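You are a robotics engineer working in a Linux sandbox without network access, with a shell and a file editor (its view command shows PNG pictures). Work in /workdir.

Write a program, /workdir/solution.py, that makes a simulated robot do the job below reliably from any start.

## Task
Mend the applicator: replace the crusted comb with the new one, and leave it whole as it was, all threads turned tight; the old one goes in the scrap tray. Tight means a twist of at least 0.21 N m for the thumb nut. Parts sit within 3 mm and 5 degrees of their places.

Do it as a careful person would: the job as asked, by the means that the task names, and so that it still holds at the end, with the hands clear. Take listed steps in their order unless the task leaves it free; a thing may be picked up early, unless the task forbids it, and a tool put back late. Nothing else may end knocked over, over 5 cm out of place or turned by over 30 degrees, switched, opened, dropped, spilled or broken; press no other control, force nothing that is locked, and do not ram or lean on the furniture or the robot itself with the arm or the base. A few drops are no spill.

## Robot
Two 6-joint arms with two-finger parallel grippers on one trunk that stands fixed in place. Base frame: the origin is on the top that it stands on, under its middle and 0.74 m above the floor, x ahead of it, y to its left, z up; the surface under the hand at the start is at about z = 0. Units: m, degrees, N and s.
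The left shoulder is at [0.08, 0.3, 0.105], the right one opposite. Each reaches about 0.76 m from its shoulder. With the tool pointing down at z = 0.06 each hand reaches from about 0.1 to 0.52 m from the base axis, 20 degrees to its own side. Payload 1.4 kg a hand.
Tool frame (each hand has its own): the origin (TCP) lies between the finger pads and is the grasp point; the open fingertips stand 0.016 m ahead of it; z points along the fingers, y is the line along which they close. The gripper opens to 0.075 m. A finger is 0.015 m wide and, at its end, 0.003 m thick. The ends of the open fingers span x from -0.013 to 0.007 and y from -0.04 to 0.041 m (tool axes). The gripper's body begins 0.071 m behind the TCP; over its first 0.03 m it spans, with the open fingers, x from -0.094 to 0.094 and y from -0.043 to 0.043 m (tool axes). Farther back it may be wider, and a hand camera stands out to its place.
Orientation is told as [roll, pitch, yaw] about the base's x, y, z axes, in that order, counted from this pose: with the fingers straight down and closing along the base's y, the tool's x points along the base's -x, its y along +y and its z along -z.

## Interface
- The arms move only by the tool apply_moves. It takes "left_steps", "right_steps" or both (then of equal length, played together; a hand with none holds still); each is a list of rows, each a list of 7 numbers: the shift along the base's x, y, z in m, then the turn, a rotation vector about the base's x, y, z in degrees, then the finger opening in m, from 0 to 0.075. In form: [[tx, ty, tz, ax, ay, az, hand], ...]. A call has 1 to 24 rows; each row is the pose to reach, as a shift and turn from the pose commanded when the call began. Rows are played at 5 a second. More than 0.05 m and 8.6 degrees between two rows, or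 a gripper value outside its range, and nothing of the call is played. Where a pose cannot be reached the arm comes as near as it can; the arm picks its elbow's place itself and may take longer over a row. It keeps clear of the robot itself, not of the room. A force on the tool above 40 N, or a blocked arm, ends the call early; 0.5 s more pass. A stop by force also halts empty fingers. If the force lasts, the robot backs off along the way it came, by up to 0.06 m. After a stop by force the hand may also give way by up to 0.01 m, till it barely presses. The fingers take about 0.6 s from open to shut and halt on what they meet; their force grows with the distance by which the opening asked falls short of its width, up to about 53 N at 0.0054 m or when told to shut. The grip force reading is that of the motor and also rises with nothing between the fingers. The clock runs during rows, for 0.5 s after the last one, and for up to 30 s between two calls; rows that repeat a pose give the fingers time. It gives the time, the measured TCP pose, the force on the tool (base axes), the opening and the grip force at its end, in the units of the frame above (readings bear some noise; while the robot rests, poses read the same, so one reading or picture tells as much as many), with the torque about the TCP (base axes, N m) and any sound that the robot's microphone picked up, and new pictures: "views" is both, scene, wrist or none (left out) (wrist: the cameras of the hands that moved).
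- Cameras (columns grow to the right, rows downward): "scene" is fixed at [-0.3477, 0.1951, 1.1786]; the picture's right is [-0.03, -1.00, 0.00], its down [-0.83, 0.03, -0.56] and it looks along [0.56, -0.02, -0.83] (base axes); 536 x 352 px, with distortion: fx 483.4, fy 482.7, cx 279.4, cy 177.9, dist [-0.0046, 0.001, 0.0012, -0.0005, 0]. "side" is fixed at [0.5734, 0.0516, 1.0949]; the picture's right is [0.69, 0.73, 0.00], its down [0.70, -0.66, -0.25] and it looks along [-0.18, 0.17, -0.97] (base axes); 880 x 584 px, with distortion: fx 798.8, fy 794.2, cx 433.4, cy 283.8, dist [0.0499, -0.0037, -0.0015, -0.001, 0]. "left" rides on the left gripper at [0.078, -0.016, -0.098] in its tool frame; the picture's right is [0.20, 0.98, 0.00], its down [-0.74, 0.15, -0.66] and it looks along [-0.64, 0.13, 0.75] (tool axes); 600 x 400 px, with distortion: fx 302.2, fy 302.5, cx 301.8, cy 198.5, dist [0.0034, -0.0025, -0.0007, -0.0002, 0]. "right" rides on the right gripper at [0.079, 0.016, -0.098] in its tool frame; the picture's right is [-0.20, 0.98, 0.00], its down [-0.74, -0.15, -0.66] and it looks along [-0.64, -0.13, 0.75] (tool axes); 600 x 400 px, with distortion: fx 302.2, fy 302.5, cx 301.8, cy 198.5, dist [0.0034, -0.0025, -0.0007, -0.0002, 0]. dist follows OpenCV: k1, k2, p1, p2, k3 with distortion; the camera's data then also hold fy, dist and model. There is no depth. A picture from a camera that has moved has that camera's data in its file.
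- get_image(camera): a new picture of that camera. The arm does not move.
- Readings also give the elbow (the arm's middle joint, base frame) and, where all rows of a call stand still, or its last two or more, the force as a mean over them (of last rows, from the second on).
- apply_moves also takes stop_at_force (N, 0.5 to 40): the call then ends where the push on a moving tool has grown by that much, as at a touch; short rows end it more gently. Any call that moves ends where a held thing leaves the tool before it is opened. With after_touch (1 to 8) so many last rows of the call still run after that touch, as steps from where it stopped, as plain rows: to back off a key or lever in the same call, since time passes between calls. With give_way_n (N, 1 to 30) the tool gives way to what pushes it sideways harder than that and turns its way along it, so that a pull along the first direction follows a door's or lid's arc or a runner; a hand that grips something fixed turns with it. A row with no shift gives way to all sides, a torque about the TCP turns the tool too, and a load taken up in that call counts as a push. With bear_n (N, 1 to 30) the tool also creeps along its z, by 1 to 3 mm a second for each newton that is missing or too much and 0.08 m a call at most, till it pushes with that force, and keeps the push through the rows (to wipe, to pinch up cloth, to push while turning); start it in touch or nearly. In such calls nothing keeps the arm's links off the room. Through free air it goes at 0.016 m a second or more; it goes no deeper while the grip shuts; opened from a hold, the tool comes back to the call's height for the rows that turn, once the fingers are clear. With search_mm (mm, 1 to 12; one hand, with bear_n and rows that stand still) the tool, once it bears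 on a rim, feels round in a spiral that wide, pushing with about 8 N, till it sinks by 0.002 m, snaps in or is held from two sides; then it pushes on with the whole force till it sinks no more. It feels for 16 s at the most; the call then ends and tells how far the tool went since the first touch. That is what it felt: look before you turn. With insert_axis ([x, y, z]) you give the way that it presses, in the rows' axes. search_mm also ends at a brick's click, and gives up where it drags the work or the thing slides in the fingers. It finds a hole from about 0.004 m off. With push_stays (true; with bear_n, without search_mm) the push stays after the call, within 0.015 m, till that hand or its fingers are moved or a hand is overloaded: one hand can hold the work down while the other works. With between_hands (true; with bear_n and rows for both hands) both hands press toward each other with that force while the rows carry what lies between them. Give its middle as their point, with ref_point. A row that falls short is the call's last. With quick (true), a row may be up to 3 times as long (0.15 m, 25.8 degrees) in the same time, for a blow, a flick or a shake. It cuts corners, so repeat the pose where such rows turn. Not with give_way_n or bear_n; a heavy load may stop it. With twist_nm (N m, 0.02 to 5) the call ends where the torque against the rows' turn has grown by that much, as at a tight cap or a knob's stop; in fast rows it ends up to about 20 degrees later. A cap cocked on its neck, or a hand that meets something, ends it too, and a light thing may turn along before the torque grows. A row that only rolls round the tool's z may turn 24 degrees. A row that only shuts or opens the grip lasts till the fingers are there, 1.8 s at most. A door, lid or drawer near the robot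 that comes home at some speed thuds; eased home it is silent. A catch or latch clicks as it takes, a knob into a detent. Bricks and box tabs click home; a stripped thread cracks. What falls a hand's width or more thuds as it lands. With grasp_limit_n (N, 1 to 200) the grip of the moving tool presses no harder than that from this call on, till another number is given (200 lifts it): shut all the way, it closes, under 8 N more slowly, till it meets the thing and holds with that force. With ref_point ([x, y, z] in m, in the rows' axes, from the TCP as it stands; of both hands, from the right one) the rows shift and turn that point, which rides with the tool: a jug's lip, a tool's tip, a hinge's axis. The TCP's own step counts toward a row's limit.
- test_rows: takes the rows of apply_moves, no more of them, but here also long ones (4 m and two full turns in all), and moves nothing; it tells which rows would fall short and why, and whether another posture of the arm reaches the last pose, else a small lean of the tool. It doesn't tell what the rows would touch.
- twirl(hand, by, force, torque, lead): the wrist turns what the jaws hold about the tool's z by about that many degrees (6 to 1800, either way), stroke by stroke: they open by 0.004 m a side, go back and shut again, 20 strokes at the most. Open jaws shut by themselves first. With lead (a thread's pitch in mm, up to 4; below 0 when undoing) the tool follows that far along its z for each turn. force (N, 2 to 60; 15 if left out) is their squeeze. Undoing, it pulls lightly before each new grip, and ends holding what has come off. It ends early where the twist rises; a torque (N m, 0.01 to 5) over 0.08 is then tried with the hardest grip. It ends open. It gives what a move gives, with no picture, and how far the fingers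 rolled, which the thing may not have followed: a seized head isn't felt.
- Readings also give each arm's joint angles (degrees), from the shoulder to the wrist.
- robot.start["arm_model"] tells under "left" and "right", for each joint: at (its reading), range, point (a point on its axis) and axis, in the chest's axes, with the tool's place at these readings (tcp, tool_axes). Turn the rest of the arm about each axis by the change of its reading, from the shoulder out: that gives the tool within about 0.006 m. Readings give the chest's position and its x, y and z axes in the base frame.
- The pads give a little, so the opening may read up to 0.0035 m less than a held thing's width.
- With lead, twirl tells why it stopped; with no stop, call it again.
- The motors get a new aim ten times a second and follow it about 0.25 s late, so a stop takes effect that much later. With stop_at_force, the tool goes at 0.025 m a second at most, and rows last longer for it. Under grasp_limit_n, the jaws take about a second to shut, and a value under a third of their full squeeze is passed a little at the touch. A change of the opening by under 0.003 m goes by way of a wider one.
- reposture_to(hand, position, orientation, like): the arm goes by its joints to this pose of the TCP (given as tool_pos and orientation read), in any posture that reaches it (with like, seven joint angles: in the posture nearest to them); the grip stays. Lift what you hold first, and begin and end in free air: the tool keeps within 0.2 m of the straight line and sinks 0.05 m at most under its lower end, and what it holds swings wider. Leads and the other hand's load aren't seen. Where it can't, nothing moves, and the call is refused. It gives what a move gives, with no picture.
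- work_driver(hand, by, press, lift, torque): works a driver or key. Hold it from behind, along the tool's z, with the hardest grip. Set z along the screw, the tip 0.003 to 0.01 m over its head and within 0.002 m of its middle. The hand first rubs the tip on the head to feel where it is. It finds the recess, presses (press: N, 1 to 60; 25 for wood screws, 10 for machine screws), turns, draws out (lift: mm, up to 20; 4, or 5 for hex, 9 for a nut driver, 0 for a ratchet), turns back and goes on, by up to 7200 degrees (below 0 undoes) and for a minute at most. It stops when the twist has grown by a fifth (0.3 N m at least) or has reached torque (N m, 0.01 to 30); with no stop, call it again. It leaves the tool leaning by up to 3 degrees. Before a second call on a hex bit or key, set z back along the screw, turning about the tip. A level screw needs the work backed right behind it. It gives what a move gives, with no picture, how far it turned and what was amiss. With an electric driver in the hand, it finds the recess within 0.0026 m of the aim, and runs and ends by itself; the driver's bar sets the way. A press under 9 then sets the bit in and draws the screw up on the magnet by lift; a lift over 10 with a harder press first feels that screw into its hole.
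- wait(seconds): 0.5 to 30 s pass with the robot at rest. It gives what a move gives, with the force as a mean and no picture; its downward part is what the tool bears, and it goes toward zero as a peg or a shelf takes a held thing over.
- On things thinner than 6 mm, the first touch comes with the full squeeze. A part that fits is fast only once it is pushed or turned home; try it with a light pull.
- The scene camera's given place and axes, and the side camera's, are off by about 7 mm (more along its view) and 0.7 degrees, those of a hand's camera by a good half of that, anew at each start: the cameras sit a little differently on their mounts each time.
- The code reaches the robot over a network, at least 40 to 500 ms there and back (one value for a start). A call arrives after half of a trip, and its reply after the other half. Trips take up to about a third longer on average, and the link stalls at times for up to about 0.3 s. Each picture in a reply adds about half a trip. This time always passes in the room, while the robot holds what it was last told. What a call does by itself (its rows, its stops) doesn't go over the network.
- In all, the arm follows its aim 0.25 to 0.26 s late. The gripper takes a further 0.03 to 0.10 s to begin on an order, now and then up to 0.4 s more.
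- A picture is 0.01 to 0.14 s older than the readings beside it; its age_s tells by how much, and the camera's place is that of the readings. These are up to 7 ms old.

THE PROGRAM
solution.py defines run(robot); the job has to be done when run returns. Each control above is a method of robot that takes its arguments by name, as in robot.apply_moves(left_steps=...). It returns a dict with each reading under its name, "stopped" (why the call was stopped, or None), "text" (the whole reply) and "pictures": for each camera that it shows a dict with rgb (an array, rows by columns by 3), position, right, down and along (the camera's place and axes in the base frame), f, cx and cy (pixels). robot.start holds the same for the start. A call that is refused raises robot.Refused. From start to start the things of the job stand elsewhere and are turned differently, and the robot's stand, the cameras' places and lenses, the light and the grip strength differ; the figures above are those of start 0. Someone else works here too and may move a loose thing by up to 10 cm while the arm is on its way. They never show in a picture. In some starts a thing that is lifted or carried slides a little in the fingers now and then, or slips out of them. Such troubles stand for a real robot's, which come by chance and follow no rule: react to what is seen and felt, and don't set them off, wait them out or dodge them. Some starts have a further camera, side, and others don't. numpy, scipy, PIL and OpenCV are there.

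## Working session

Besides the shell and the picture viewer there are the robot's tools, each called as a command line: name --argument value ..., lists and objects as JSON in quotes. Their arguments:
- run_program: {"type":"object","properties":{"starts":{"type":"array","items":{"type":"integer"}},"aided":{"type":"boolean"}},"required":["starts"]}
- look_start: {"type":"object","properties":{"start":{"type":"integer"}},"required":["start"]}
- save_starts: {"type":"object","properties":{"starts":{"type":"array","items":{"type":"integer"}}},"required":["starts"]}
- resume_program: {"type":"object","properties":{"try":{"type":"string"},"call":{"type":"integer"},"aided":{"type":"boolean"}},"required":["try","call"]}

Start 0 reads:
t: 0.0
left_tool_pos: [0.3985, 0.2966, 0.1223]
left_orientation: [-0.3, 0.9, 0.1]
left_force: [0.9, 0.6, -0.3]
left_moment: [0.01, -0.01, 0.04]
left_opening: 0.0747
left_finger_force: 0.0
left_joint angles: [0.4, 25.8, 0.0, 73.6, 81.5, 89.7, 0.5]
left_elbow: [0.1942, 0.3005, 0.343]
right_tool_pos: [0.3979, -0.298, 0.1254]
right_orientation: [0.5, 1.9, 0.3]
right_force: [0.7, -0.2, 1.3]
right_moment: [0.05, 0.0, 0.0]
right_opening: 0.0749
right_finger_force: 0.0
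right_joint angles: [0.1, 26.7, 0.0, 71.8, 83.4, 89.5, -0.2]
right_elbow: [0.1986, -0.297, 0.3419]
chest position: [-0.0001, -0.0001, 0.105]
chest axes: [[1.0, 0.0, 0.0], [0.0, 1.0, 0.0], [0.0, 0.0, 1.0]]
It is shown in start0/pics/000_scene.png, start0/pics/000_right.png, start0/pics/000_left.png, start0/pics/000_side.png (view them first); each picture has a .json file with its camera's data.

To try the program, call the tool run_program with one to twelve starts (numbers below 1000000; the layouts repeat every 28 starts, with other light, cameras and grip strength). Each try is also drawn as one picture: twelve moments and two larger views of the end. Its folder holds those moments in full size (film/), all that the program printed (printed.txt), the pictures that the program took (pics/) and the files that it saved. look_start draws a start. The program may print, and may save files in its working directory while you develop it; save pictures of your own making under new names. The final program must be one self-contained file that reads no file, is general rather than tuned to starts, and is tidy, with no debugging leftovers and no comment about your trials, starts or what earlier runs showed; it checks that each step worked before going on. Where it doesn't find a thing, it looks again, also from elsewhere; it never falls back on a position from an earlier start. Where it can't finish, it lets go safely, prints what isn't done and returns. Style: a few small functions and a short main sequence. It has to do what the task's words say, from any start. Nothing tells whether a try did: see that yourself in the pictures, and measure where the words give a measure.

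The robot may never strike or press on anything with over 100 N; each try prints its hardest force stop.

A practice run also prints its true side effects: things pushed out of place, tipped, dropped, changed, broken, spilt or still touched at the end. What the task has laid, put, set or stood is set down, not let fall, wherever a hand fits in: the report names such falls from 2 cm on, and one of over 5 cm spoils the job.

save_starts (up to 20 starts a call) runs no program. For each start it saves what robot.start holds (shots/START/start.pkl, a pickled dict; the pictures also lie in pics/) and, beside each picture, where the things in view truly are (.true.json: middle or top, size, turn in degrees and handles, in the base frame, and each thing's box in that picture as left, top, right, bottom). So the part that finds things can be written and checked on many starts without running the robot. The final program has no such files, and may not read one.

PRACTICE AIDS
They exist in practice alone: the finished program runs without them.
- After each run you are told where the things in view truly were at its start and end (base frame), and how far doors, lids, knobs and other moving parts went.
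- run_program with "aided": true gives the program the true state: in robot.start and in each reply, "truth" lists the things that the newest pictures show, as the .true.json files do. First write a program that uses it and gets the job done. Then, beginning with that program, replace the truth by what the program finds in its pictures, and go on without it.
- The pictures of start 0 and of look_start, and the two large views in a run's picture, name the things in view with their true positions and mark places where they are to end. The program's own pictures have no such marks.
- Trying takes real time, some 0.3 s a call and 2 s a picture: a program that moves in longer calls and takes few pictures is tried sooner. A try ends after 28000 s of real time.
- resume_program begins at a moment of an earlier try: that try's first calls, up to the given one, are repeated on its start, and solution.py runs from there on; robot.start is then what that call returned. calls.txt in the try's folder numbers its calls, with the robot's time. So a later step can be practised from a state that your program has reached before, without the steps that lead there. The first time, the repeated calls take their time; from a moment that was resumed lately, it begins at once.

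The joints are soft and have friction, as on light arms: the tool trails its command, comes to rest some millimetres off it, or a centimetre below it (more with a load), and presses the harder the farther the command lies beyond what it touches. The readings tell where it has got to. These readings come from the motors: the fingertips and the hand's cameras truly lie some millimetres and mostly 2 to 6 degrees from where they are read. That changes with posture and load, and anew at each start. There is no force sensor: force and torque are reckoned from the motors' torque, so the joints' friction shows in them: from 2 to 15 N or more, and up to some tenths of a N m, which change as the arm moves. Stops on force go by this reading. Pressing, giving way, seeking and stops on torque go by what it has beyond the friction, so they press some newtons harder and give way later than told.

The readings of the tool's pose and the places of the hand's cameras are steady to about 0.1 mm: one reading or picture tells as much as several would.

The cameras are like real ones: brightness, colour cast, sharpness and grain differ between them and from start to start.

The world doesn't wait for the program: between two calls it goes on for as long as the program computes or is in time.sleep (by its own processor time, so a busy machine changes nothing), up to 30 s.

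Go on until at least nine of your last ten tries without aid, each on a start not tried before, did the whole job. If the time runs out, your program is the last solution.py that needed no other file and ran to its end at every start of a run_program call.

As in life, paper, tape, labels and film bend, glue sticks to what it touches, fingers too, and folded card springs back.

```bash
cd /workdir; ls -laR . | head -50; cat start0/pics/*.json; nproc; free -g; python3 -V
```

```text
.:
total 16
drwxr-xr-x  4 agent agent 4096 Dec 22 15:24 .
drwxr-xr-x 22 root  root  4096 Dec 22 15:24 ..
drwxr-xr-x  2 agent agent 4096 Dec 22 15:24 pics
drwxr-xr-x  3 agent agent 4096 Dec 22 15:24 start0

./pics:
total 8
drwxr-xr-x 2 agent agent 4096 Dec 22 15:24 .
drwxr-xr-x 4 agent agent 4096 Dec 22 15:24 ..

./start0:
total 12
drwxr-xr-x 3 agent agent 4096 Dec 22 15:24 .
drwxr-xr-x 4 agent agent 4096 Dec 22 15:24 ..
drwxr-xr-x 2 agent agent 4096 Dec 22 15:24 pics

./start0/pics:
total 1376
drwxr-xr-x 2 agent agent   4096 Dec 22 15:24 .
drwxr-xr-x 3 agent agent   4096 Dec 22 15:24 ..
-rw-r--r-- 1 agent agent    278 Jan  1  1970 000_left.json
-rw-r--r-- 1 agent agent 282944 Jan  1  1970 000_left.png
-rw-r--r-- 1 agent agent    275 Jan  1  1970 000_right.json
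-rw-r--r-- 1 agent agent 244473 Jan  1  1970 000_right.png
-rw-r--r-- 1 agent agent    277 Jan  1  1970 000_scene.json
-rw-r--r-- 1 agent agent 254801 Jan  1  1970 000_scene.png
-rw-r--r-- 1 agent agent    275 Jan  1  1970 000_side.json
-rw-r--r-- 1 agent agent 592850 Jan  1  1970 000_side.png
{"position": [0.3214, 0.281, 0.2216], "right": [-0.2047, 0.9788, -0.0033], "down": [0.7489, 0.1587, 0.6434], "along": [0.6303, 0.1292, -0.7655], "f": 302.2, "cx": 301.8, "cy": 198.5, "fy": 302.5, "dist": [0.0034, -0.0025, -0.0007, -0.0002, 0], "model": "radial", "age_s": 0.103}{"position": [0.3229, -0.2824, 0.226], "right": [0.1978, 0.9803, 0.0], "down": [0.761, -0.1536, 0.6302], "along": [0.6178, -0.1246, -0.7764], "f": 302.2, "cx": 301.8, "cy": 198.5, "fy": 302.5, "dist": [0.0034, -0.0025, -0.0007, -0.0002, 0], "model": "radial", "age_s": 0.121}{"position": [-0.3477, 0.1951, 1.1786], "right": [-0.0327, -0.9995, 0.0], "down": [-0.8252, 0.027, -0.5642], "along": [0.5639, -0.0185, -0.8256], "f": 483.4, "cx": 279.4, "cy": 177.9, "fy": 482.7, "dist": [-0.0046, 0.001, 0.0012, -0.0005, 0], "model": "radial", "age_s": 0.123}{"position": [0.5734, 0.0516, 1.0949], "right": [0.6854, 0.7282, 0.0], "down": [0.7044, -0.663, -0.2537], "along": [-0.1847, 0.1739, -0.9673], "f": 798.8, "cx": 433.4, "cy": 283.8, "fy": 794.2, "dist": [0.0499, -0.0037, -0.0015, -0.001, 0], "model": "radial", "age_s": 0.109}2
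               total        used        free      shared  buff/cache   available
Mem:               3           0           3           0           0           3
Swap:              0           0           0
Python 3.13.15
```

View /workdir/start0/pics/000_scene.png

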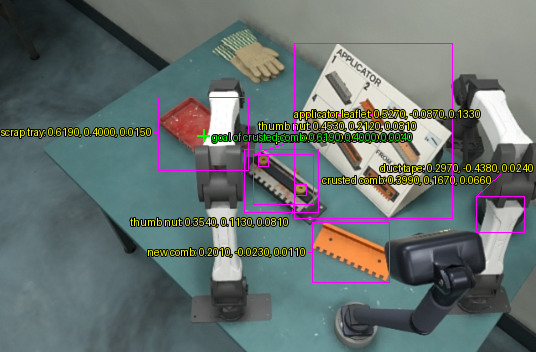

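View /workdir/start0/pics/000_side.png

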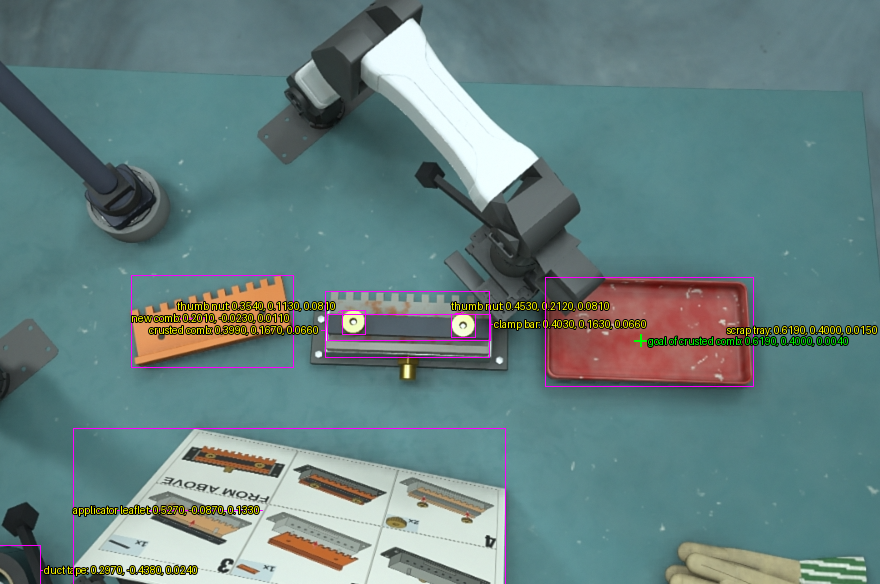

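View /workdir/start0/pics/000_left.png

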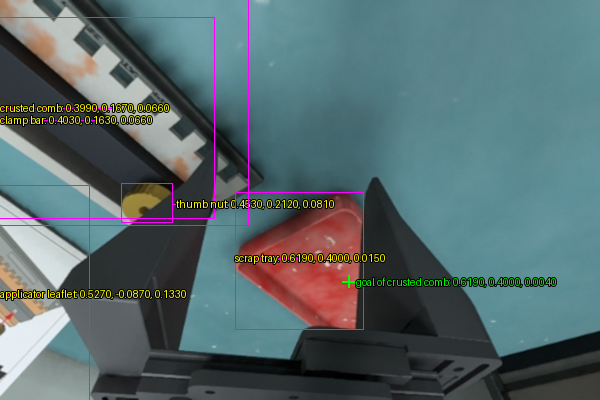

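View /workdir/start0/pics/000_right.png

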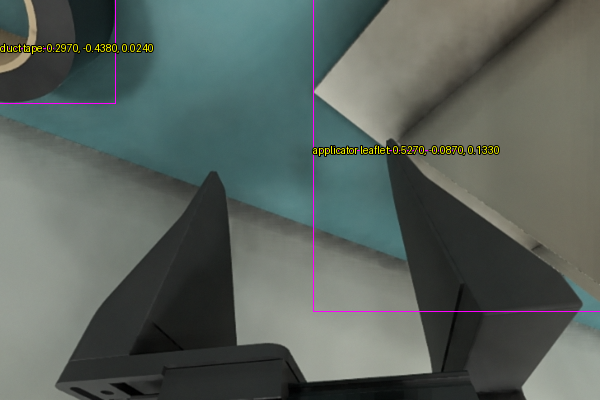

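save_starts --starts '[0,1,2,3,4,5,6,7,8,9,10,11,12,13,14,15,16,17,18,19]'

```text
shots/0: start.pkl, pics/000_scene.true.json, pics/000_right.true.json, pics/000_left.true.json, pics/000_side.true.json
shots/1: start.pkl, pics/000_scene.true.json, pics/000_right.true.json, pics/000_left.true.json, pics/000_side.true.json
shots/2: start.pkl, pics/000_scene.true.json, pics/000_right.true.json, pics/000_left.true.json, pics/000_side.true.json
shots/3: start.pkl, pics/000_scene.true.json, pics/000_right.true.json, pics/000_left.true.json, pics/000_side.true.json
shots/4: start.pkl, pics/000_scene.true.json, pics/000_right.true.json, pics/000_left.true.json, pics/000_side.true.json
shots/5: start.pkl, pics/000_scene.true.json, pics/000_right.true.json, pics/000_left.true.json, pics/000_side.true.json
shots/6: start.pkl, pics/000_scene.true.json, pics/000_right.true.json, pics/000_left.true.json, pics/000_side.true.json
shots/7: start.pkl, pics/000_scene.true.json, pics/000_right.true.json, pics/000_left.true.json, pics/000_side.true.json
shots/8: start.pkl, pics/000_scene.true.json, pics/000_right.true.json, pics/000_left.true.json, pics/000_side.true.json
shots/9: start.pkl, pics/000_scene.true.json, pics/000_right.true.json, pics/000_left.true.json, pics/000_side.true.json
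shots/10: start.pkl, pics/000_scene.true.json, pics/000_right.true.json, pics/000_left.true.json, pics/000_side.true.json
shots/11: start.pkl, pics/000_scene.true.json, pics/000_right.true.json, pics/000_left.true.json, pics/000_side.true.json
shots/12: start.pkl, pics/000_scene.true.json, pics/000_right.true.json, pics/000_left.true.json, pics/000_side.true.json
shots/13: start.pkl, pics/000_scene.true.json, pics/000_right.true.json, pics/000_left.true.json, pics/000_side.true.json
shots/14: start.pkl, pics/000_scene.true.json, pics/000_right.true.json, pics/000_left.true.json, pics/000_side.true.json
shots/15: start.pkl, pics/000_scene.true.json, pics/000_right.true.json, pics/000_left.true.json, pics/000_side.true.json
shots/16: start.pkl, pics/000_scene.true.json, pics/000_right.true.json, pics/000_left.true.json, pics/000_side.true.json
shots/17: start.pkl, pics/000_scene.true.json, pics/000_right.true.json, pics/000_left.true.json, pics/000_side.true.json
shots/18: start.pkl, pics/000_scene.true.json, pics/000_right.true.json, pics/000_left.true.json, pics/000_side.true.json
shots/19: start.pkl, pics/000_scene.true.json, pics/000_right.true.json, pics/000_left.true.json, pics/000_side.true.json
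```

```bash
cd /workdir; ls -R shots/0 shots/1; for f in shots/0/pics/*.true.json; do echo $f; cat $f; echo; done; python3 -c "
import pickle
d=pickle.load(open('shots/0/start.pkl','rb'))
for k,v in d.items():
    if k=='pictures':
        for c,p in v.items(): print(c,{a:(b if a!='rgb' else b.shape) for a,b in p.items()})
    else: print(k,repr(v))
"; pip list 2>/dev/null
```

```text
shots/0:
pics
start.pkl

shots/0/pics:
000_left.json
000_left.png
000_left.true.json
000_right.json
000_right.png
000_right.true.json
000_scene.json
000_scene.png
000_scene.true.json
000_side.json
000_side.png
000_side.true.json

shots/1:
pics
start.pkl

shots/1/pics:
000_left.json
000_left.png
000_left.true.json
000_right.json
000_right.png
000_right.true.json
000_scene.json
000_scene.png
000_scene.true.json
000_side.json
000_side.png
000_side.true.json
shots/0/pics/000_left.true.json
{"time_s": 0.0, "things": [{"name": "new comb", "centre": [0.201, -0.023, 0.011], "size": [0.21, 0.08, 0.022], "yaw": -119.0, "tilt": 0, "foot_top_z": [0.0, 0.022]}, {"name": "clamp bar", "centre": [0.403, 0.163, 0.066], "size": [0.21, 0.026, 0.012], "yaw": -135.0, "tilt": 0, "foot_top_z": [0.06, 0.072], "box": [-8, 17, 214, 218]}, {"name": "thumb nut", "centre": [0.453, 0.212, 0.081], "size": [0.03, 0.03, 0.018], "yaw": -135.0, "tilt": 0, "foot_top_z": [0.072, 0.09], "box": [121, 183, 172, 222]}, {"name": "thumb nut", "centre": [0.354, 0.113, 0.081], "size": [0.03, 0.03, 0.018], "yaw": -135.0, "tilt": 0, "foot_top_z": [0.072, 0.09]}, {"name": "crusted comb", "centre": [0.399, 0.167, 0.066], "size": [0.21, 0.08, 0.022], "yaw": -135.0, "tilt": 0, "foot_top_z": [0.055, 0.077], "box": [-8, -6, 248, 225]}, {"name": "comb scrap", "top": [0.619, 0.4, 0.004], "size": [0.264, 0.134], "yaw": -135.0}, {"name": "duct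 tape", "centre": [0.297, -0.438, 0.024], "size": [0.115, 0.115, 0.048], "yaw": -135.0, "tilt": 0, "foot_top_z": [0.0, 0.048]}, {"name": "applicator leaflet", "centre": [0.527, -0.087, 0.133], "size": [0.42, 0.193, 0.265], "yaw": -144.0, "tilt": 0, "foot_top_z": [0.0, 0.265], "box": [-8, 185, 89, 403]}, {"name": "scrap tray", "centre": [0.619, 0.4, 0.015], "size": [0.27, 0.14, 0.03], "yaw": -135.0, "tilt": 0, "foot_top_z": [0.0, 0.03], "box": [235, 192, 363, 329]}]}
shots/0/pics/000_right.true.json
{"time_s": 0.0, "things": [{"name": "new comb", "centre": [0.201, -0.023, 0.011], "size": [0.21, 0.08, 0.022], "yaw": -119.0, "tilt": 0, "foot_top_z": [0.0, 0.022]}, {"name": "clamp bar", "centre": [0.403, 0.163, 0.066], "size": [0.21, 0.026, 0.012], "yaw": -135.0, "tilt": 0, "foot_top_z": [0.06, 0.072]}, {"name": "thumb nut", "centre": [0.453, 0.212, 0.081], "size": [0.03, 0.03, 0.018], "yaw": -135.0, "tilt": 0, "foot_top_z": [0.072, 0.09]}, {"name": "thumb nut", "centre": [0.354, 0.113, 0.081], "size": [0.03, 0.03, 0.018], "yaw": -135.0, "tilt": 0, "foot_top_z": [0.072, 0.09]}, {"name": "crusted comb", "centre": [0.399, 0.167, 0.066], "size": [0.21, 0.08, 0.022], "yaw": -135.0, "tilt": 0, "foot_top_z": [0.055, 0.077]}, {"name": "comb scrap", "top": [0.619, 0.4, 0.004], "size": [0.264, 0.134], "yaw": -135.0}, {"name": "duct tape", "centre": [0.297, -0.438, 0.024], "size": [0.115, 0.115, 0.048], "yaw": -135.0, "tilt": 0, "foot_top_z": [0.0, 0.048], "box": [-8, -7, 115, 103]}, {"name": "applicator leaflet", "centre": [0.527, -0.087, 0.133], "size": [0.42, 0.193, 0.265], "yaw": -144.0, "tilt": 0, "foot_top_z": [0.0, 0.265], "box": [313, -6, 611, 311]}, {"name": "scrap tray", "centre": [0.619, 0.4, 0.015], "size": [0.27, 0.14, 0.03], "yaw": -135.0, "tilt": 0, "foot_top_z": [0.0,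 0.03]}]}
shots/0/pics/000_scene.true.json
{"time_s": 0.0, "things": [{"name": "new comb", "centre": [0.201, -0.023, 0.011], "size": [0.21, 0.08, 0.022], "yaw": -119.0, "tilt": 0, "foot_top_z": [0.0, 0.022], "box": [312, 222, 389, 282]}, {"name": "clamp bar", "centre": [0.403, 0.163, 0.066], "size": [0.21, 0.026, 0.012], "yaw": -135.0, "tilt": 0, "foot_top_z": [0.06, 0.072], "box": [253, 154, 313, 204]}, {"name": "thumb nut", "centre": [0.453, 0.212, 0.081], "size": [0.03, 0.03, 0.018], "yaw": -135.0, "tilt": 0, "foot_top_z": [0.072, 0.09], "box": [258, 155, 268, 166]}, {"name": "thumb nut", "centre": [0.354, 0.113, 0.081], "size": [0.03, 0.03, 0.018], "yaw": -135.0, "tilt": 0, "foot_top_z": [0.072, 0.09], "box": [295, 184, 306, 195]}, {"name": "crusted comb", "centre": [0.399, 0.167, 0.066], "size": [0.21, 0.08, 0.022], "yaw": -135.0, "tilt": 0, "foot_top_z": [0.055, 0.077], "box": [244, 149, 318, 212]}, {"name": "comb scrap", "top": [0.619, 0.4, 0.004], "size": [0.264, 0.134], "yaw": -135.0}, {"name": "duct tape", "centre": [0.297, -0.438, 0.024], "size": [0.115, 0.115, 0.048], "yaw": -135.0, "tilt": 0, "foot_top_z": [0.0, 0.048], "box": [476, 196, 524, 232]}, {"name": "applicator leaflet", "centre": [0.527, -0.087, 0.133], "size": [0.42, 0.193, 0.265], "yaw": -144.0, "tilt": 0, "foot_top_z": [0.0, 0.265], "box": [294, 43, 452, 218]}, {"name": "scrap tray", "centre": [0.619, 0.4, 0.015], "size": [0.27, 0.14, 0.03], "yaw": -135.0, "tilt": 0, "foot_top_z": [0.0, 0.03], "box": [158, 97, 248, 170]}]}
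shots/0/pics/000_side.true.json
{"time_s": 0.0, "things": [{"name": "new comb", "centre": [0.201, -0.023, 0.011], "size": [0.21, 0.08, 0.022], "yaw": -119.0, "tilt": 0, "foot_top_z": [0.0, 0.022], "box": [131, 275, 293, 367]}, {"name": "clamp bar", "centre": [0.403, 0.163, 0.066], "size": [0.21, 0.026, 0.012], "yaw": -135.0, "tilt": 0, "foot_top_z": [0.06, 0.072], "box": [327, 314, 490, 340]}, {"name": "thumb nut", "centre": [0.453, 0.212, 0.081], "size": [0.03, 0.03, 0.018], "yaw": -135.0, "tilt": 0, "foot_top_z": [0.072, 0.09], "box": [451, 314, 475, 337]}, {"name": "thumb nut", "centre": [0.354, 0.113, 0.081], "size": [0.03, 0.03, 0.018], "yaw": -135.0, "tilt": 0, "foot_top_z": [0.072, 0.09], "box": [342, 310, 365, 334]}, {"name": "crusted comb", "centre": [0.399, 0.167, 0.066], "size": [0.21, 0.08, 0.022], "yaw": -135.0, "tilt": 0, "foot_top_z": [0.055, 0.077], "box": [325, 291, 489, 357]}, {"name": "comb scrap", "top": [0.619, 0.4, 0.004], "size": [0.264, 0.134], "yaw": -135.0}, {"name": "duct tape", "centre": [0.297, -0.438, 0.024], "size": [0.115, 0.115, 0.048], "yaw": -135.0, "tilt": 0, "foot_top_z": [0.0, 0.048], "box": [-36, 545, 40, 591]}, {"name": "applicator leaflet", "centre": [0.527, -0.087, 0.133], "size": [0.42, 0.193, 0.265], "yaw": -144.0, "tilt": 0, "foot_top_z": [0.0, 0.265], "box": [73, 428, 505, 589]}, {"name": "scrap tray", "centre": [0.619, 0.4, 0.015], "size": [0.27, 0.14, 0.03], "yaw": -135.0, "tilt": 0, "foot_top_z": [0.0, 0.03], "box": [545, 277, 753, 386]}]}
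stopped None
text 't: 0.0\nleft_tool_pos: [0.3985, 0.2966, 0.1223]\nleft_orientation: [-0.3, 0.9, 0.1]\nleft_force: [0.9, 0.6, -0.3]\nleft_moment: [0.01, -0.01, 0.04]\nleft_opening: 0.0747\nleft_finger_force: 0.0\nleft_joint angles: [0.4, 25.8, 0.0, 73.6, 81.5, 89.7, 0.5]\nleft_elbow: [0.1942, 0.3005, 0.343]\nright_tool_pos: [0.3979, -0.298, 0.1254]\nright_orientation: [0.5, 1.9, 0.3]\nright_force: [0.7, -0.2, 1.3]\nright_moment: [0.05, 0.0, 0.0]\nright_opening: 0.0749\nright_finger_force: 0.0\nright_joint angles: [0.1, 26.7, 0.0, 71.8, 83.4, 89.5, -0.2]\nright_elbow: [0.1986, -0.297, 0.3419]\nchest position: [-0.0001, -0.0001, 0.105]\nchest axes: [[1.0, 0.0, 0.0], [0.0, 1.0, 0.0], [0.0, 0.0, 1.0]]'
t 0.0
left_tool_pos [0.3985, 0.2966, 0.1223]
left_orientation [-0.3, 0.9, 0.1]
left_force [0.9, 0.6, -0.3]
left_moment [0.01, -0.01, 0.04]
left_opening 0.0747
left_finger_force 0.0
left_joint angles [0.4, 25.8, 0.0, 73.6, 81.5, 89.7, 0.5]
left_elbow [0.1942, 0.3005, 0.343]
right_tool_pos [0.3979, -0.298, 0.1254]
right_orientation [0.5, 1.9, 0.3]
right_force [0.7, -0.2, 1.3]
right_moment [0.05, 0.0, 0.0]
right_opening 0.0749
right_finger_force 0.0
right_joint angles [0.1, 26.7, 0.0, 71.8, 83.4, 89.5, -0.2]
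right_elbow [0.1986, -0.297, 0.3419]
chest position [-0.0001, -0.0001, 0.105]
chest axes [[1.0, 0.0, 0.0], [0.0, 1.0, 0.0], [0.0, 0.0, 1.0]]
scene {'position': array([-0.3477,  0.1951,  1.1786]), 'right': array([-0.0327, -0.9995,  0.    ]), 'down': array([-0.8252,  0.027 , -0.5642]), 'along': array([ 0.5639, -0.0185, -0.8256]), 'f': 483.4, 'cx': 279.4, 'cy': 177.9, 'fy': 482.7, 'dist': array([-0.0046,  0.001 ,  0.0012, -0.0005,  0.    ]), 'model': 'radial', 'age_s': 0.123, 'rgb': (352, 536, 3)}
right {'position': array([ 0.3229, -0.2824,  0.226 ]), 'right': array([0.1978, 0.9803, 0.    ]), 'down': array([ 0.761 , -0.1536,  0.6302]), 'along': array([ 0.6178, -0.1246, -0.7764]), 'f': 302.2, 'cx': 301.8, 'cy': 198.5, 'fy': 302.5, 'dist': array([ 0.0034, -0.0025, -0.0007, -0.0002,  0.    ]), 'model': 'radial', 'age_s': 0.121, 'rgb': (400, 600, 3)}
left {'position': array([0.3214, 0.281 , 0.2216]), 'right': array([-0.2047,  0.9788, -0.0033]), 'down': array([0.7489, 0.1587, 0.6434]), 'along': array([ 0.6303,  0.1292, -0.7655]), 'f': 302.2, 'cx': 301.8, 'cy': 198.5, 'fy': 302.5, 'dist': array([ 0.0034, -0.0025, -0.0007, -0.0002,  0.    ]), 'model': 'radial', 'age_s': 0.103, 'rgb': (400, 600, 3)}
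side {'position': array([0.5734, 0.0516, 1.0949]), 'right': array([0.6854, 0.7282, 0.    ]), 'down': array([ 0.7044, -0.663 , -0.2537]), 'along': array([-0.1847,  0.1739, -0.9673]), 'f': 798.8, 'cx': 433.4, 'cy': 283.8, 'fy': 794.2, 'dist': array([ 0.0499, -0.0037, -0.0015, -0.001 ,  0.    ]), 'model': 'radial', 'age_s': 0.109, 'rgb': (584, 880, 3)}
arm_model {'left': {'at': [0.38, 25.79, 0.0, 73.59, 81.51, 89.67, 0.46], 'range': [[-148.0, 173.0], [-88.0, 118.0], [0.0, 0.0], [2.0, 175.0], [-88.0, 88.0], [2.0, 178.0], [-118.0, 118.0]], 'point': [[0.06, 0.3, -0.0409], [0.08, 0.2998, 0.0], [0.08, 0.2998, 0.0], [0.1948, 0.2991, 0.2377], [0.4463, 0.2974, 0.257], [0.4847, 0.2971, 0.1824], [0.4446, 0.2972, 0.1477]], 'axis': [[0.0, 0.0, -1.0], [0.0067, 1.0, 0.0], [0.0, 0.0, 0.0], [0.0067, 1.0, 0.0], [0.0067, 1.0, 0.0], [0.9999, -0.0067, -0.0156], [0.0156, 0.0056, 0.9999]], 'slides': [False, False, False, False, False, False, False], 'tcp': [0.3986, 0.2964, 0.0174], 'tool_axes': [[-0.9999, -0.0012, 0.0156], [-0.0013, 1.0, -0.0056], [-0.0156, -0.0056, -0.9999]]}, 'right': {'at': [0.13, 26.69, 0.0, 71.78, 83.43, 89.54, -0.16], 'range': [[-148.0, 173.0], [-88.0, 118.0], [0.0, 0.0], [2.0, 175.0], [-88.0, 88.0], [2.0, 178.0], [-118.0, 118.0]], 'point': [[0.06, -0.3, -0.0409], [0.08, -0.2999, 0.0], [0.08, -0.2999, 0.0], [0.1986, -0.2997, 0.2359], [0.4498, -0.2991, 0.2591], [0.4868, -0.299, 0.1838], [0.4461, -0.2988, 0.1499]], 'axis': [[0.0, 0.0, 1.0], [-0.0023, 1.0, 0.0], [0.0, 0.0, 0.0], [-0.0023, 1.0, 0.0], [-0.0023, 1.0, 0.0], [-0.9994, -0.0023, 0.0333], [-0.0334, 0.008, -0.9994]], 'slides': [False, False, False, False, False, False, False], 'tcp': [0.3978, -0.298, 0.0204], 'tool_axes': [[-0.9994, -0.005, 0.0333], [-0.0048, 1.0, 0.0082], [-0.0334, 0.008, -0.9994]]}}
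```

save_starts --starts '[20,21,22,23,24,25,26,27,28,29,30,31,32,33,34,35,36,37,38,39]'

```text
shots/20: start.pkl, pics/000_scene.true.json, pics/000_right.true.json, pics/000_left.true.json, pics/000_side.true.json
shots/21: start.pkl, pics/000_scene.true.json, pics/000_right.true.json, pics/000_left.true.json, pics/000_side.true.json
shots/22: start.pkl, pics/000_scene.true.json, pics/000_right.true.json, pics/000_left.true.json, pics/000_side.true.json
shots/23: start.pkl, pics/000_scene.true.json, pics/000_right.true.json, pics/000_left.true.json, pics/000_side.true.json
shots/24: start.pkl, pics/000_scene.true.json, pics/000_right.true.json, pics/000_left.true.json, pics/000_side.true.json
shots/25: start.pkl, pics/000_scene.true.json, pics/000_right.true.json, pics/000_left.true.json, pics/000_side.true.json
shots/26: start.pkl, pics/000_scene.true.json, pics/000_right.true.json, pics/000_left.true.json, pics/000_side.true.json
shots/27: start.pkl, pics/000_scene.true.json, pics/000_right.true.json, pics/000_left.true.json, pics/000_side.true.json
shots/28: start.pkl, pics/000_scene.true.json, pics/000_right.true.json, pics/000_left.true.json, pics/000_side.true.json
shots/29: start.pkl, pics/000_scene.true.json, pics/000_right.true.json, pics/000_left.true.json, pics/000_side.true.json
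shots/30: start.pkl, pics/000_scene.true.json, pics/000_right.true.json, pics/000_left.true.json, pics/000_side.true.json
shots/31: start.pkl, pics/000_scene.true.json, pics/000_right.true.json, pics/000_left.true.json, pics/000_side.true.json
shots/32: start.pkl, pics/000_scene.true.json, pics/000_right.true.json, pics/000_left.true.json, pics/000_side.true.json
shots/33: start.pkl, pics/000_scene.true.json, pics/000_right.true.json, pics/000_left.true.json, pics/000_side.true.json
shots/34: start.pkl, pics/000_scene.true.json, pics/000_right.true.json, pics/000_left.true.json, pics/000_side.true.json
shots/35: start.pkl, pics/000_scene.true.json, pics/000_right.true.json, pics/000_left.true.json, pics/000_side.true.json
shots/36: start.pkl, pics/000_scene.true.json, pics/000_right.true.json, pics/000_left.true.json, pics/000_side.true.json
shots/37: start.pkl, pics/000_scene.true.json, pics/000_right.true.json, pics/000_left.true.json, pics/000_side.true.json
shots/38: start.pkl, pics/000_scene.true.json, pics/000_right.true.json, pics/000_left.true.json, pics/000_side.true.json
shots/39: start.pkl, pics/000_scene.true.json, pics/000_right.true.json, pics/000_left.true.json, pics/000_side.true.json
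```

```bash
cd /workdir; mkdir -p tmp; cat > tools_list.py <<'E'
import json,pickle,numpy as np,glob
for s in range(40):
    d=pickle.load(open(f'shots/{s}/start.pkl','rb'))
    T=json.load(open(f'shots/{s}/pics/000_scene.true.json'))['things']
    print(s,list(d['pictures']), 'scene',d['pictures']['scene']['position'],d['pictures']['scene']['rgb'].shape,d['pictures']['scene']['f'], d['chest position'])
    if s<30:
      print('   ','; '.join(f"{t['name']} {t.get('centre',t.get('top'))} {t['yaw']}" for t in T if t['name'] not in('comb scrap',)))
E
python3 tools_list.py | cut -c1-520
```

```text
0 ['scene', 'right', 'left', 'side'] scene [-0.3477  0.1951  1.1786] (352, 536, 3) 483.4 [-0.0001, -0.0001, 0.105]
    new comb [0.201, -0.023, 0.011] -119.0; clamp bar [0.403, 0.163, 0.066] -135.0; thumb nut [0.453, 0.212, 0.081] -135.0; thumb nut [0.354, 0.113, 0.081] -135.0; crusted comb [0.399, 0.167, 0.066] -135.0; duct tape [0.297, -0.438, 0.024] -135.0; applicator leaflet [0.527, -0.087, 0.133] -144.0; scrap tray [0.619, 0.4, 0.015] -135.0
1 ['scene', 'right', 'left', 'side'] scene [-0.3995  0.2025  1.1512] (352, 536, 3) 483.4 [-0.0, 0.0002, 0.105]
    new comb [0.215, 0.008, 0.011] 156.0; clamp bar [0.403, 0.163, 0.066] -135.0; thumb nut [0.453, 0.212, 0.081] -135.0; thumb nut [0.354, 0.113, 0.081] -135.0; crusted comb [0.399, 0.167, 0.066] -135.0; duct tape [0.297, -0.438, 0.024] -135.0; scrap tray [0.619, 0.4, 0.015] -135.0; applicator leaflet [0.656, -0.034, 0.133] -137.0
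2 ['scene', 'right', 'left', 'side'] scene [ 0.2845 -0.6651  1.2302] (352, 536, 3) 425.1 [0.0001, 0.0001, 0.105]
    new comb [0.321, -0.213, 0.011] 116.0; clamp bar [0.32, 0.2, 0.066] -90.0; thumb nut [0.32, 0.27, 0.081] -90.0; thumb nut [0.32, 0.13, 0.081] -90.0; crusted comb [0.314, 0.2, 0.066] -90.0; applicator leaflet [0.625, 0.254, 0.133] -90.0; scrap tray [0.305, 0.52, 0.015] -90.0; duct tape [0.67, -0.3, 0.024] -90.0
3 ['scene', 'right', 'left', 'side'] scene [-0.5135 -0.183   0.9983] (352, 536, 3) 483.4 [0.0, 0.0, 0.105]
    new comb [0.188, -0.15, 0.011] -37.0; clamp bar [0.297, 0.057, 0.066] -135.0; thumb nut [0.346, 0.106, 0.081] -135.0; thumb nut [0.247, 0.007, 0.081] -135.0; crusted comb [0.293, 0.061, 0.066] -135.0; scrap tray [0.513, 0.293, 0.015] -135.0; applicator leaflet [0.539, -0.172, 0.133] -132.0; duct tape [0.191, -0.544, 0.024] -135.0
4 ['scene', 'right', 'left', 'side'] scene [-0.3903  0.2826  0.7049] (352, 536, 3) 479.7 [-0.0, -0.0001, 0.105]
    new comb [0.226, 0.17, 0.011] -97.0; clamp bar [0.368, 0.127, 0.066] -135.0; thumb nut [0.417, 0.177, 0.081] -135.0; thumb nut [0.318, 0.078, 0.081] -135.0; crusted comb [0.363, 0.132, 0.066] -135.0; scrap tray [0.583, 0.364, 0.015] -135.0; duct tape [0.262, -0.474, 0.024] -135.0; applicator leaflet [0.484, -0.084, 0.133] -144.0
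5 ['scene', 'right', 'left', 'side'] scene [-0.676  -0.4978  0.8354] (352, 536, 3) 483.4 [0.0, 0.0001, 0.105]
    new comb [0.24, -0.178, 0.011] -149.0; clamp bar [0.32, 0.2, 0.066] -90.0; thumb nut [0.32, 0.27, 0.081] -90.0; thumb nut [0.32, 0.13, 0.081] -90.0; crusted comb [0.314, 0.2, 0.066] -90.0; applicator leaflet [0.594, 0.14, 0.133] -98.0; scrap tray [0.305, 0.52, 0.015] -90.0; duct tape [0.67, -0.3, 0.024] -90.0
6 ['scene', 'right', 'left', 'side'] scene [-0.4316 -0.2081  0.7744] (352, 536, 3) 437.1 [-0.0001, 0.0001, 0.1051]
    new comb [0.186, -0.055, 0.011] 131.0; clamp bar [0.32, 0.2, 0.066] -90.0; thumb nut [0.32, 0.27, 0.081] -90.0; thumb nut [0.32, 0.13, 0.081] -90.0; crusted comb [0.314, 0.2, 0.066] -90.0; applicator leaflet [0.602, 0.14, 0.133] -108.0; scrap tray [0.305, 0.52, 0.015] -90.0; duct tape [0.67, -0.3, 0.024] -90.0
7 ['scene', 'right', 'left', 'side'] scene [-0.028  -0.4926  0.8394] (352, 536, 3) 404.0 [0.0001, -0.0001, 0.1051]
    new comb [0.227, -0.117, 0.011] 150.0; clamp bar [0.32, 0.2, 0.066] -90.0; thumb nut [0.32, 0.27, 0.081] -90.0; thumb nut [0.32, 0.13, 0.081] -90.0; crusted comb [0.314, 0.2, 0.066] -90.0; scrap tray [0.305, 0.52, 0.015] -90.0; applicator leaflet [0.61, 0.104, 0.133] -83.0; duct tape [0.67, -0.3, 0.024] -90.0
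8 ['scene', 'right', 'left', 'side'] scene [-0.3173 -0.3007  0.8414] (352, 536, 3) 483.4 [0.0001, -0.0, 0.105]
    new comb [0.231, 0.019, 0.011] -22.0; clamp bar [0.27, 0.25, 0.066] -90.0; thumb nut [0.27, 0.32, 0.081] -90.0; thumb nut [0.27, 0.18, 0.081] -90.0; crusted comb [0.264, 0.25, 0.066] -90.0; applicator leaflet [0.564, 0.244, 0.133] -95.0; duct tape [0.62, -0.25, 0.024] -90.0; scrap tray [0.255, 0.57, 0.015] -90.0
9 ['scene', 'right', 'left', 'side'] scene [-0.2687 -0.4963  0.7042] (352, 536, 3) 471.3 [0.0, 0.0, 0.1051]
    new comb [0.208, -0.03, 0.011] 23.0; clamp bar [0.27, 0.25, 0.066] -90.0; thumb nut [0.27, 0.32, 0.081] -90.0; thumb nut [0.27, 0.18, 0.081] -90.0; crusted comb [0.264, 0.25, 0.066] -90.0; applicator leaflet [0.544, 0.246, 0.133] -99.0; duct tape [0.62, -0.25, 0.024] -90.0; scrap tray [0.255, 0.57, 0.015] -90.0
10 ['scene', 'right', 'left', 'side'] scene [ 0.0181 -0.4114  0.9451] (352, 536, 3) 324.7 [0.0001, -0.0001, 0.105]
    new comb [0.172, 0.17, 0.011] 70.0; clamp bar [0.368, 0.127, 0.066] -135.0; thumb nut [0.417, 0.177, 0.081] -135.0; thumb nut [0.318, 0.078, 0.081] -135.0; crusted comb [0.363, 0.132, 0.066] -135.0; duct tape [0.262, -0.474, 0.024] -135.0; scrap tray [0.583, 0.364, 0.015] -135.0; applicator leaflet [0.527, -0.132, 0.133] -135.0
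11 ['scene', 'right', 'left', 'side'] scene [-0.2003 -0.5258  0.7071] (352, 536, 3) 465.5 [-0.0, 0.0001, 0.105]
    new comb [0.211, -0.128, 0.011] 156.0; clamp bar [0.27, 0.15, 0.066] -90.0; thumb nut [0.27, 0.22, 0.081] -90.0; thumb nut [0.27, 0.08, 0.081] -90.0; crusted comb [0.264, 0.15, 0.066] -90.0; applicator leaflet [0.568, 0.163, 0.133] -89.0; duct tape [0.62, -0.35, 0.024] -90.0; scrap tray [0.255, 0.47, 0.015] -90.0; work gloves [0.609, 0.598, 0.013] -98.0
12 ['scene', 'right', 'left', 'side'] scene [-0.1547 -0.5283  0.7126] (352, 536, 3) 437.2 [-0.0001, 0.0, 0.1051]
    new comb [0.245, -0.115, 0.011] 157.0; clamp bar [0.27, 0.15, 0.066] -90.0; thumb nut [0.27, 0.22, 0.081] -90.0; thumb nut [0.27, 0.08, 0.081] -90.0; crusted comb [0.264, 0.15, 0.066] -90.0; applicator leaflet [0.579, 0.171, 0.133] -91.0; duct tape [0.62, -0.35, 0.024] -90.0; scrap tray [0.255, 0.47, 0.015] -90.0; work gloves [0.609, 0.598, 0.013] -98.0
13 ['scene', 'right', 'left', 'side'] scene [-0.2045 -0.2807  0.9267] (352, 536, 3) 412.0 [-0.0, 0.0001, 0.105]
    new comb [0.21, -0.151, 0.011] 110.0; clamp bar [0.32, 0.2, 0.066] -90.0; thumb nut [0.32, 0.27, 0.081] -90.0; thumb nut [0.32, 0.13, 0.081] -90.0; crusted comb [0.314, 0.2, 0.066] -90.0; applicator leaflet [0.578, 0.103, 0.133] -107.0; scrap tray [0.305, 0.52, 0.015] -90.0; duct tape [0.67, -0.3, 0.024] -90.0
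14 ['scene', 'right', 'left', 'side'] scene [1.2718 0.5506 0.9566] (352, 536, 3) 483.4 [-0.0001, 0.0, 0.1051]
    new comb [0.103, -0.112, 0.011] 61.0; clamp bar [0.332, 0.092, 0.066] -135.0; thumb nut [0.382, 0.141, 0.081] -135.0; thumb nut [0.283, 0.042, 0.081] -135.0; crusted comb [0.328, 0.096, 0.066] -135.0; scrap tray [0.548, 0.329, 0.015] -135.0; applicator leaflet [0.544, -0.083, 0.133] -141.0; duct tape [0.226, -0.509, 0.024] -135.0
15 ['scene', 'right', 'left', 'side'] scene [-0.5279 -0.0376  0.6904] (352, 536, 3) 483.4 [0.0001, -0.0001, 0.1052]
    new comb [0.279, 0.329, 0.011] -143.0; clamp bar [0.368, 0.127, 0.066] -135.0; thumb nut [0.417, 0.177, 0.081] -135.0; thumb nut [0.318, 0.078, 0.081] -135.0; crusted comb [0.363, 0.132, 0.066] -135.0; duct tape [0.262, -0.474, 0.024] -135.0; scrap tray [0.583, 0.364, 0.015] -135.0; applicator leaflet [0.519, -0.155, 0.133] -138.0
16 ['scene', 'right', 'left', 'side'] scene [ 0.0155 -0.5761  0.8099] (352, 536, 3) 456.4 [-0.0002, -0.0001, 0.1049]
    new comb [0.134, -0.115, 0.011] 93.0; clamp bar [0.32, 0.2, 0.066] -90.0; thumb nut [0.32, 0.27, 0.081] -90.0; thumb nut [0.32, 0.13, 0.081] -90.0; crusted comb [0.314, 0.2, 0.066] -90.0; applicator leaflet [0.603, 0.127, 0.133] -88.0; scrap tray [0.305, 0.52, 0.015] -90.0; duct tape [0.67, -0.3, 0.024] -90.0
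17 ['scene', 'right', 'left', 'side'] scene [0.9061 0.4954 0.8713] (352, 536, 3) 330.2 [-0.0001, -0.0001, 0.1051]
    new comb [0.131, -0.044, 0.011] -128.0; clamp bar [0.368, 0.127, 0.066] -135.0; thumb nut [0.417, 0.177, 0.081] -135.0; thumb nut [0.318, 0.078, 0.081] -135.0; crusted comb [0.363, 0.132, 0.066] -135.0; scrap tray [0.583, 0.364, 0.015] -135.0; duct tape [0.262, -0.474, 0.024] -135.0; applicator leaflet [0.56, -0.017, 0.133] -132.0
18 ['scene', 'right', 'left', 'side'] scene [-0.2864 -0.136   0.9328] (352, 536, 3) 483.4 [-0.0, -0.0, 0.1049]
    new comb [0.211, 0.227, 0.011] 50.0; clamp bar [0.368, 0.127, 0.066] -135.0; thumb nut [0.417, 0.177, 0.081] -135.0; thumb nut [0.318, 0.078, 0.081] -135.0; crusted comb [0.363, 0.132, 0.066] -135.0; duct tape [0.262, -0.474, 0.024] -135.0; scrap tray [0.583, 0.364, 0.015] -135.0; applicator leaflet [0.493, -0.13, 0.133] -126.0
19 ['scene', 'right', 'left', 'side'] scene [-0.6252 -0.2114  0.847 ] (352, 536, 3) 483.4 [0.0, 0.0001, 0.105]
    new comb [0.215, -0.131, 0.011] -6.0; clamp bar [0.368, 0.127, 0.066] -135.0; thumb nut [0.417, 0.177, 0.081] -135.0; thumb nut [0.318, 0.078, 0.081] -135.0; crusted comb [0.363, 0.132, 0.066] -135.0; scrap tray [0.583, 0.364, 0.015] -135.0; applicator leaflet [0.618, -0.073, 0.133] -129.0; duct tape [0.262, -0.474, 0.024] -135.0
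20 ['scene', 'right', 'left', 'side'] scene [-0.2278  0.9612  0.7155] (352, 536, 3) 483.4 [-0.0001, -0.0001, 0.105]
    new comb [0.197, -0.042, 0.011] 59.0; clamp bar [0.27, 0.25, 0.066] -90.0; thumb nut [0.27, 0.32, 0.081] -90.0; thumb nut [0.27, 0.18, 0.081] -90.0; crusted comb [0.264, 0.25, 0.066] -90.0; applicator leaflet [0.484, 0.273, 0.133] -88.0; duct tape [0.62, -0.25, 0.024] -90.0; scrap tray [0.255, 0.57, 0.015] -90.0
21 ['scene', 'right', 'left', 'side'] scene [-0.0105 -0.5992  0.792 ] (352, 536, 3) 390.2 [0.0001, 0.0001, 0.1052]
    new comb [0.363, -0.249, 0.011] 81.0; clamp bar [0.27, 0.15, 0.066] -90.0; thumb nut [0.27, 0.22, 0.081] -90.0; thumb nut [0.27, 0.08, 0.081] -90.0; crusted comb [0.264, 0.15, 0.066] -90.0; scrap tray [0.255, 0.47, 0.015] -90.0; duct tape [0.62, -0.35, 0.024] -90.0; applicator leaflet [0.556, 0.101, 0.133] -85.0; work gloves [0.609, 0.598, 0.013] -98.0
22 ['scene', 'right', 'left', 'side'] scene [-0.078  -0.5647  0.7313] (352, 536, 3) 462.4 [-0.0001, 0.0, 0.1048]
    new comb [0.216, -0.035, 0.011] 18.0; clamp bar [0.32, 0.2, 0.066] -90.0; thumb nut [0.32, 0.27, 0.081] -90.0; thumb nut [0.32, 0.13, 0.081] -90.0; crusted comb [0.314, 0.2, 0.066] -90.0; applicator leaflet [0.604, 0.134, 0.133] -82.0; scrap tray [0.305, 0.52, 0.015] -90.0; duct tape [0.67, -0.3, 0.024] -90.0
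23 ['scene', 'right', 'left', 'side'] scene [-0.1405 -0.0159  0.9865] (352, 536, 3) 365.3 [-0.0, 0.0, 0.1051]
    new comb [0.161, -0.055, 0.011] 22.0; clamp bar [0.368, 0.127, 0.066] -135.0; thumb nut [0.417, 0.177, 0.081] -135.0; thumb nut [0.318, 0.078, 0.081] -135.0; crusted comb [0.363, 0.132, 0.066] -135.0; duct tape [0.262, -0.474, 0.024] -135.0; scrap tray [0.583, 0.364, 0.015] -135.0; applicator leaflet [0.51, -0.128, 0.133] -127.0
24 ['scene', 'right', 'left', 'side'] scene [-0.6114 -0.3564  0.8925] (352, 536, 3) 483.4 [0.0, -0.0, 0.105]
    new comb [0.079, 0.109, 0.011] 123.0; clamp bar [0.297, 0.127, 0.066] -135.0; thumb nut [0.346, 0.177, 0.081] -135.0; thumb nut [0.247, 0.078, 0.081] -135.0; crusted comb [0.293, 0.132, 0.066] -135.0; scrap tray [0.513, 0.364, 0.015] -135.0; duct tape [0.191, -0.474, 0.024] -135.0; applicator leaflet [0.448, -0.072, 0.133] -116.0
25 ['scene', 'right', 'left', 'side'] scene [-0.1487 -0.5511  0.7331] (352, 536, 3) 402.5 [0.0001, -0.0001, 0.1052]
    new comb [0.325, -0.228, 0.011] -68.0; clamp bar [0.27, 0.15, 0.066] -90.0; thumb nut [0.27, 0.22, 0.081] -90.0; thumb nut [0.27, 0.08, 0.081] -90.0; crusted comb [0.264, 0.15, 0.066] -90.0; applicator leaflet [0.555, 0.119, 0.133] -102.0; duct tape [0.62, -0.35, 0.024] -90.0; scrap tray [0.255, 0.47, 0.015] -90.0; work gloves [0.609, 0.598, 0.013] -98.0
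26 ['scene', 'right', 'left', 'side'] scene [-0.0563 -0.6013  0.7839] (352, 536, 3) 392.9 [-0.0001, 0.0, 0.105]
    new comb [0.338, -0.26, 0.011] 86.0; clamp bar [0.27, 0.15, 0.066] -90.0; thumb nut [0.27, 0.22, 0.081] -90.0; thumb nut [0.27, 0.08, 0.081] -90.0; crusted comb [0.264, 0.15, 0.066] -90.0; applicator leaflet [0.549, 0.167, 0.133] -85.0; duct tape [0.62, -0.35, 0.024] -90.0; scrap tray [0.255, 0.47, 0.015] -90.0; work gloves [0.609, 0.598, 0.013] -98.0
27 ['scene', 'right', 'left', 'side'] scene [-0.1228 -0.0597  0.9322] (352, 536, 3) 456.7 [-0.0, 0.0001, 0.1048]
    new comb [0.189, -0.076, 0.011] 144.0; clamp bar [0.297, 0.127, 0.066] -135.0; thumb nut [0.346, 0.177, 0.081] -135.0; thumb nut [0.247, 0.078, 0.081] -135.0; crusted comb [0.293, 0.132, 0.066] -135.0; scrap tray [0.513, 0.364, 0.015] -135.0; duct tape [0.191, -0.474, 0.024] -135.0; applicator leaflet [0.515, -0.12, 0.133] -135.0
28 ['scene', 'right', 'left', 'side'] scene [-0.8193  0.2707  1.2697] (352, 536, 3) 483.4 [-0.0001, 0.0002, 0.1053]
    new comb [0.201, -0.023, 0.011] -119.0; clamp bar [0.403, 0.163, 0.066] -135.0; thumb nut [0.453, 0.212, 0.081] -135.0; thumb nut [0.354, 0.113, 0.081] -135.0; crusted comb [0.399, 0.167, 0.066] -135.0; duct tape [0.297, -0.438, 0.024] -135.0; applicator leaflet [0.527, -0.087, 0.133] -144.0; scrap tray [0.619, 0.4, 0.015] -135.0
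29 ['scene', 'right', 'left', 'side'] scene [-0.1505  0.0518  0.8912] (352, 536, 3) 384.2 [0.0, 0.0001, 0.1049]
    new comb [0.215, 0.008, 0.011] 156.0; clamp bar [0.403, 0.163, 0.066] -135.0; thumb nut [0.453, 0.212, 0.081] -135.0; thumb nut [0.354, 0.113, 0.081] -135.0; crusted comb [0.399, 0.167, 0.066] -135.0; duct tape [0.297, -0.438, 0.024] -135.0; scrap tray [0.619, 0.4, 0.015] -135.0; applicator leaflet [0.656, -0.034, 0.133] -137.0
30 ['scene', 'right', 'left', 'side'] scene [ 0.4692 -0.5636  0.8204] (352, 536, 3) 349.8 [-0.0, -0.0001, 0.105]
31 ['scene', 'right', 'left', 'side'] scene [-0.3697  0.0311  0.6704] (352, 536, 3) 476.7 [0.0001, 0.0001, 0.1051]
32 ['scene', 'right', 'left', 'side'] scene [-0.6978  0.4035  0.8477] (352, 536, 3) 483.4 [0.0001, 0.0002, 0.105]
33 ['scene', 'right', 'left', 'side'] scene [-0.1822 -0.2913  0.92  ] (352, 536, 3) 393.7 [-0.0002, -0.0, 0.1051]
34 ['scene', 'right', 'left', 'side'] scene [-0.5471 -0.6191  0.8886] (352, 536, 3) 483.4 [-0.0, -0.0002, 0.1049]
35 ['scene', 'right', 'left', 'side'] scene [-0.0326 -0.5296  0.7962] (352, 536, 3) 402.2 [0.0001, -0.0002, 0.105]
36 ['scene', 'right', 'left', 'side'] scene [-0.5208 -0.6342  0.9143] (352, 536, 3) 483.4 [0.0002, 0.0002, 0.1049]
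37 ['scene', 'right', 'left', 'side'] scene [-0.5848  1.4947  1.0444] (352, 536, 3) 483.4 [-0.0, 0.0002, 0.1048]
38 ['scene', 'right', 'left', 'side'] scene [-0.718  -0.2419  0.9385] (352, 536, 3) 483.4 [-0.0001, -0.0, 0.1051]
39 ['scene', 'right', 'left', 'side'] scene [-0.2027 -0.4981  0.7403] (352, 536, 3) 467.1 [-0.0, -0.0, 0.1051]
```

```bash
cd /workdir; cat > mont.py <<'E'
import sys,cv2,numpy as np
def mont(files,out,cols,w=None,labels=None):
    ims=[cv2.imread(f) if isinstance(f,str) else f for f in files]
    if w is None: w=ims[0].shape[1]
    h=int(ims[0].shape[0]*w/ims[0].shape[1])
    ims=[cv2.resize(i,(w,h),interpolation=cv2.INTER_AREA if i.shape[1]>w else cv2.INTER_CUBIC) for i in ims]
    for k,i in enumerate(ims):
        l=labels[k] if labels else (files[k][-28:] if isinstance(files[k],str) else str(k))
        cv2.putText(i,l,(3,14),0,0.45,(0,255,255),1)
    while len(ims)%cols: ims.append(np.zeros_like(ims[0]))
    cv2.imwrite(out,np.vstack([np.hstack(ims[i:i+cols]) for i in range(0,len(ims),cols)]))
if __name__=='__main__':
    mont(sys.argv[4:],sys.argv[1],int(sys.argv[2]),int(sys.argv[3]))
E
python3 mont.py tmp/m1.png 3 536 $(for i in 0 1 2 3 4 5 6 7 8 9 10 11; do echo shots/$i/pics/000_scene.png; done)
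```

```text
(no output)
```

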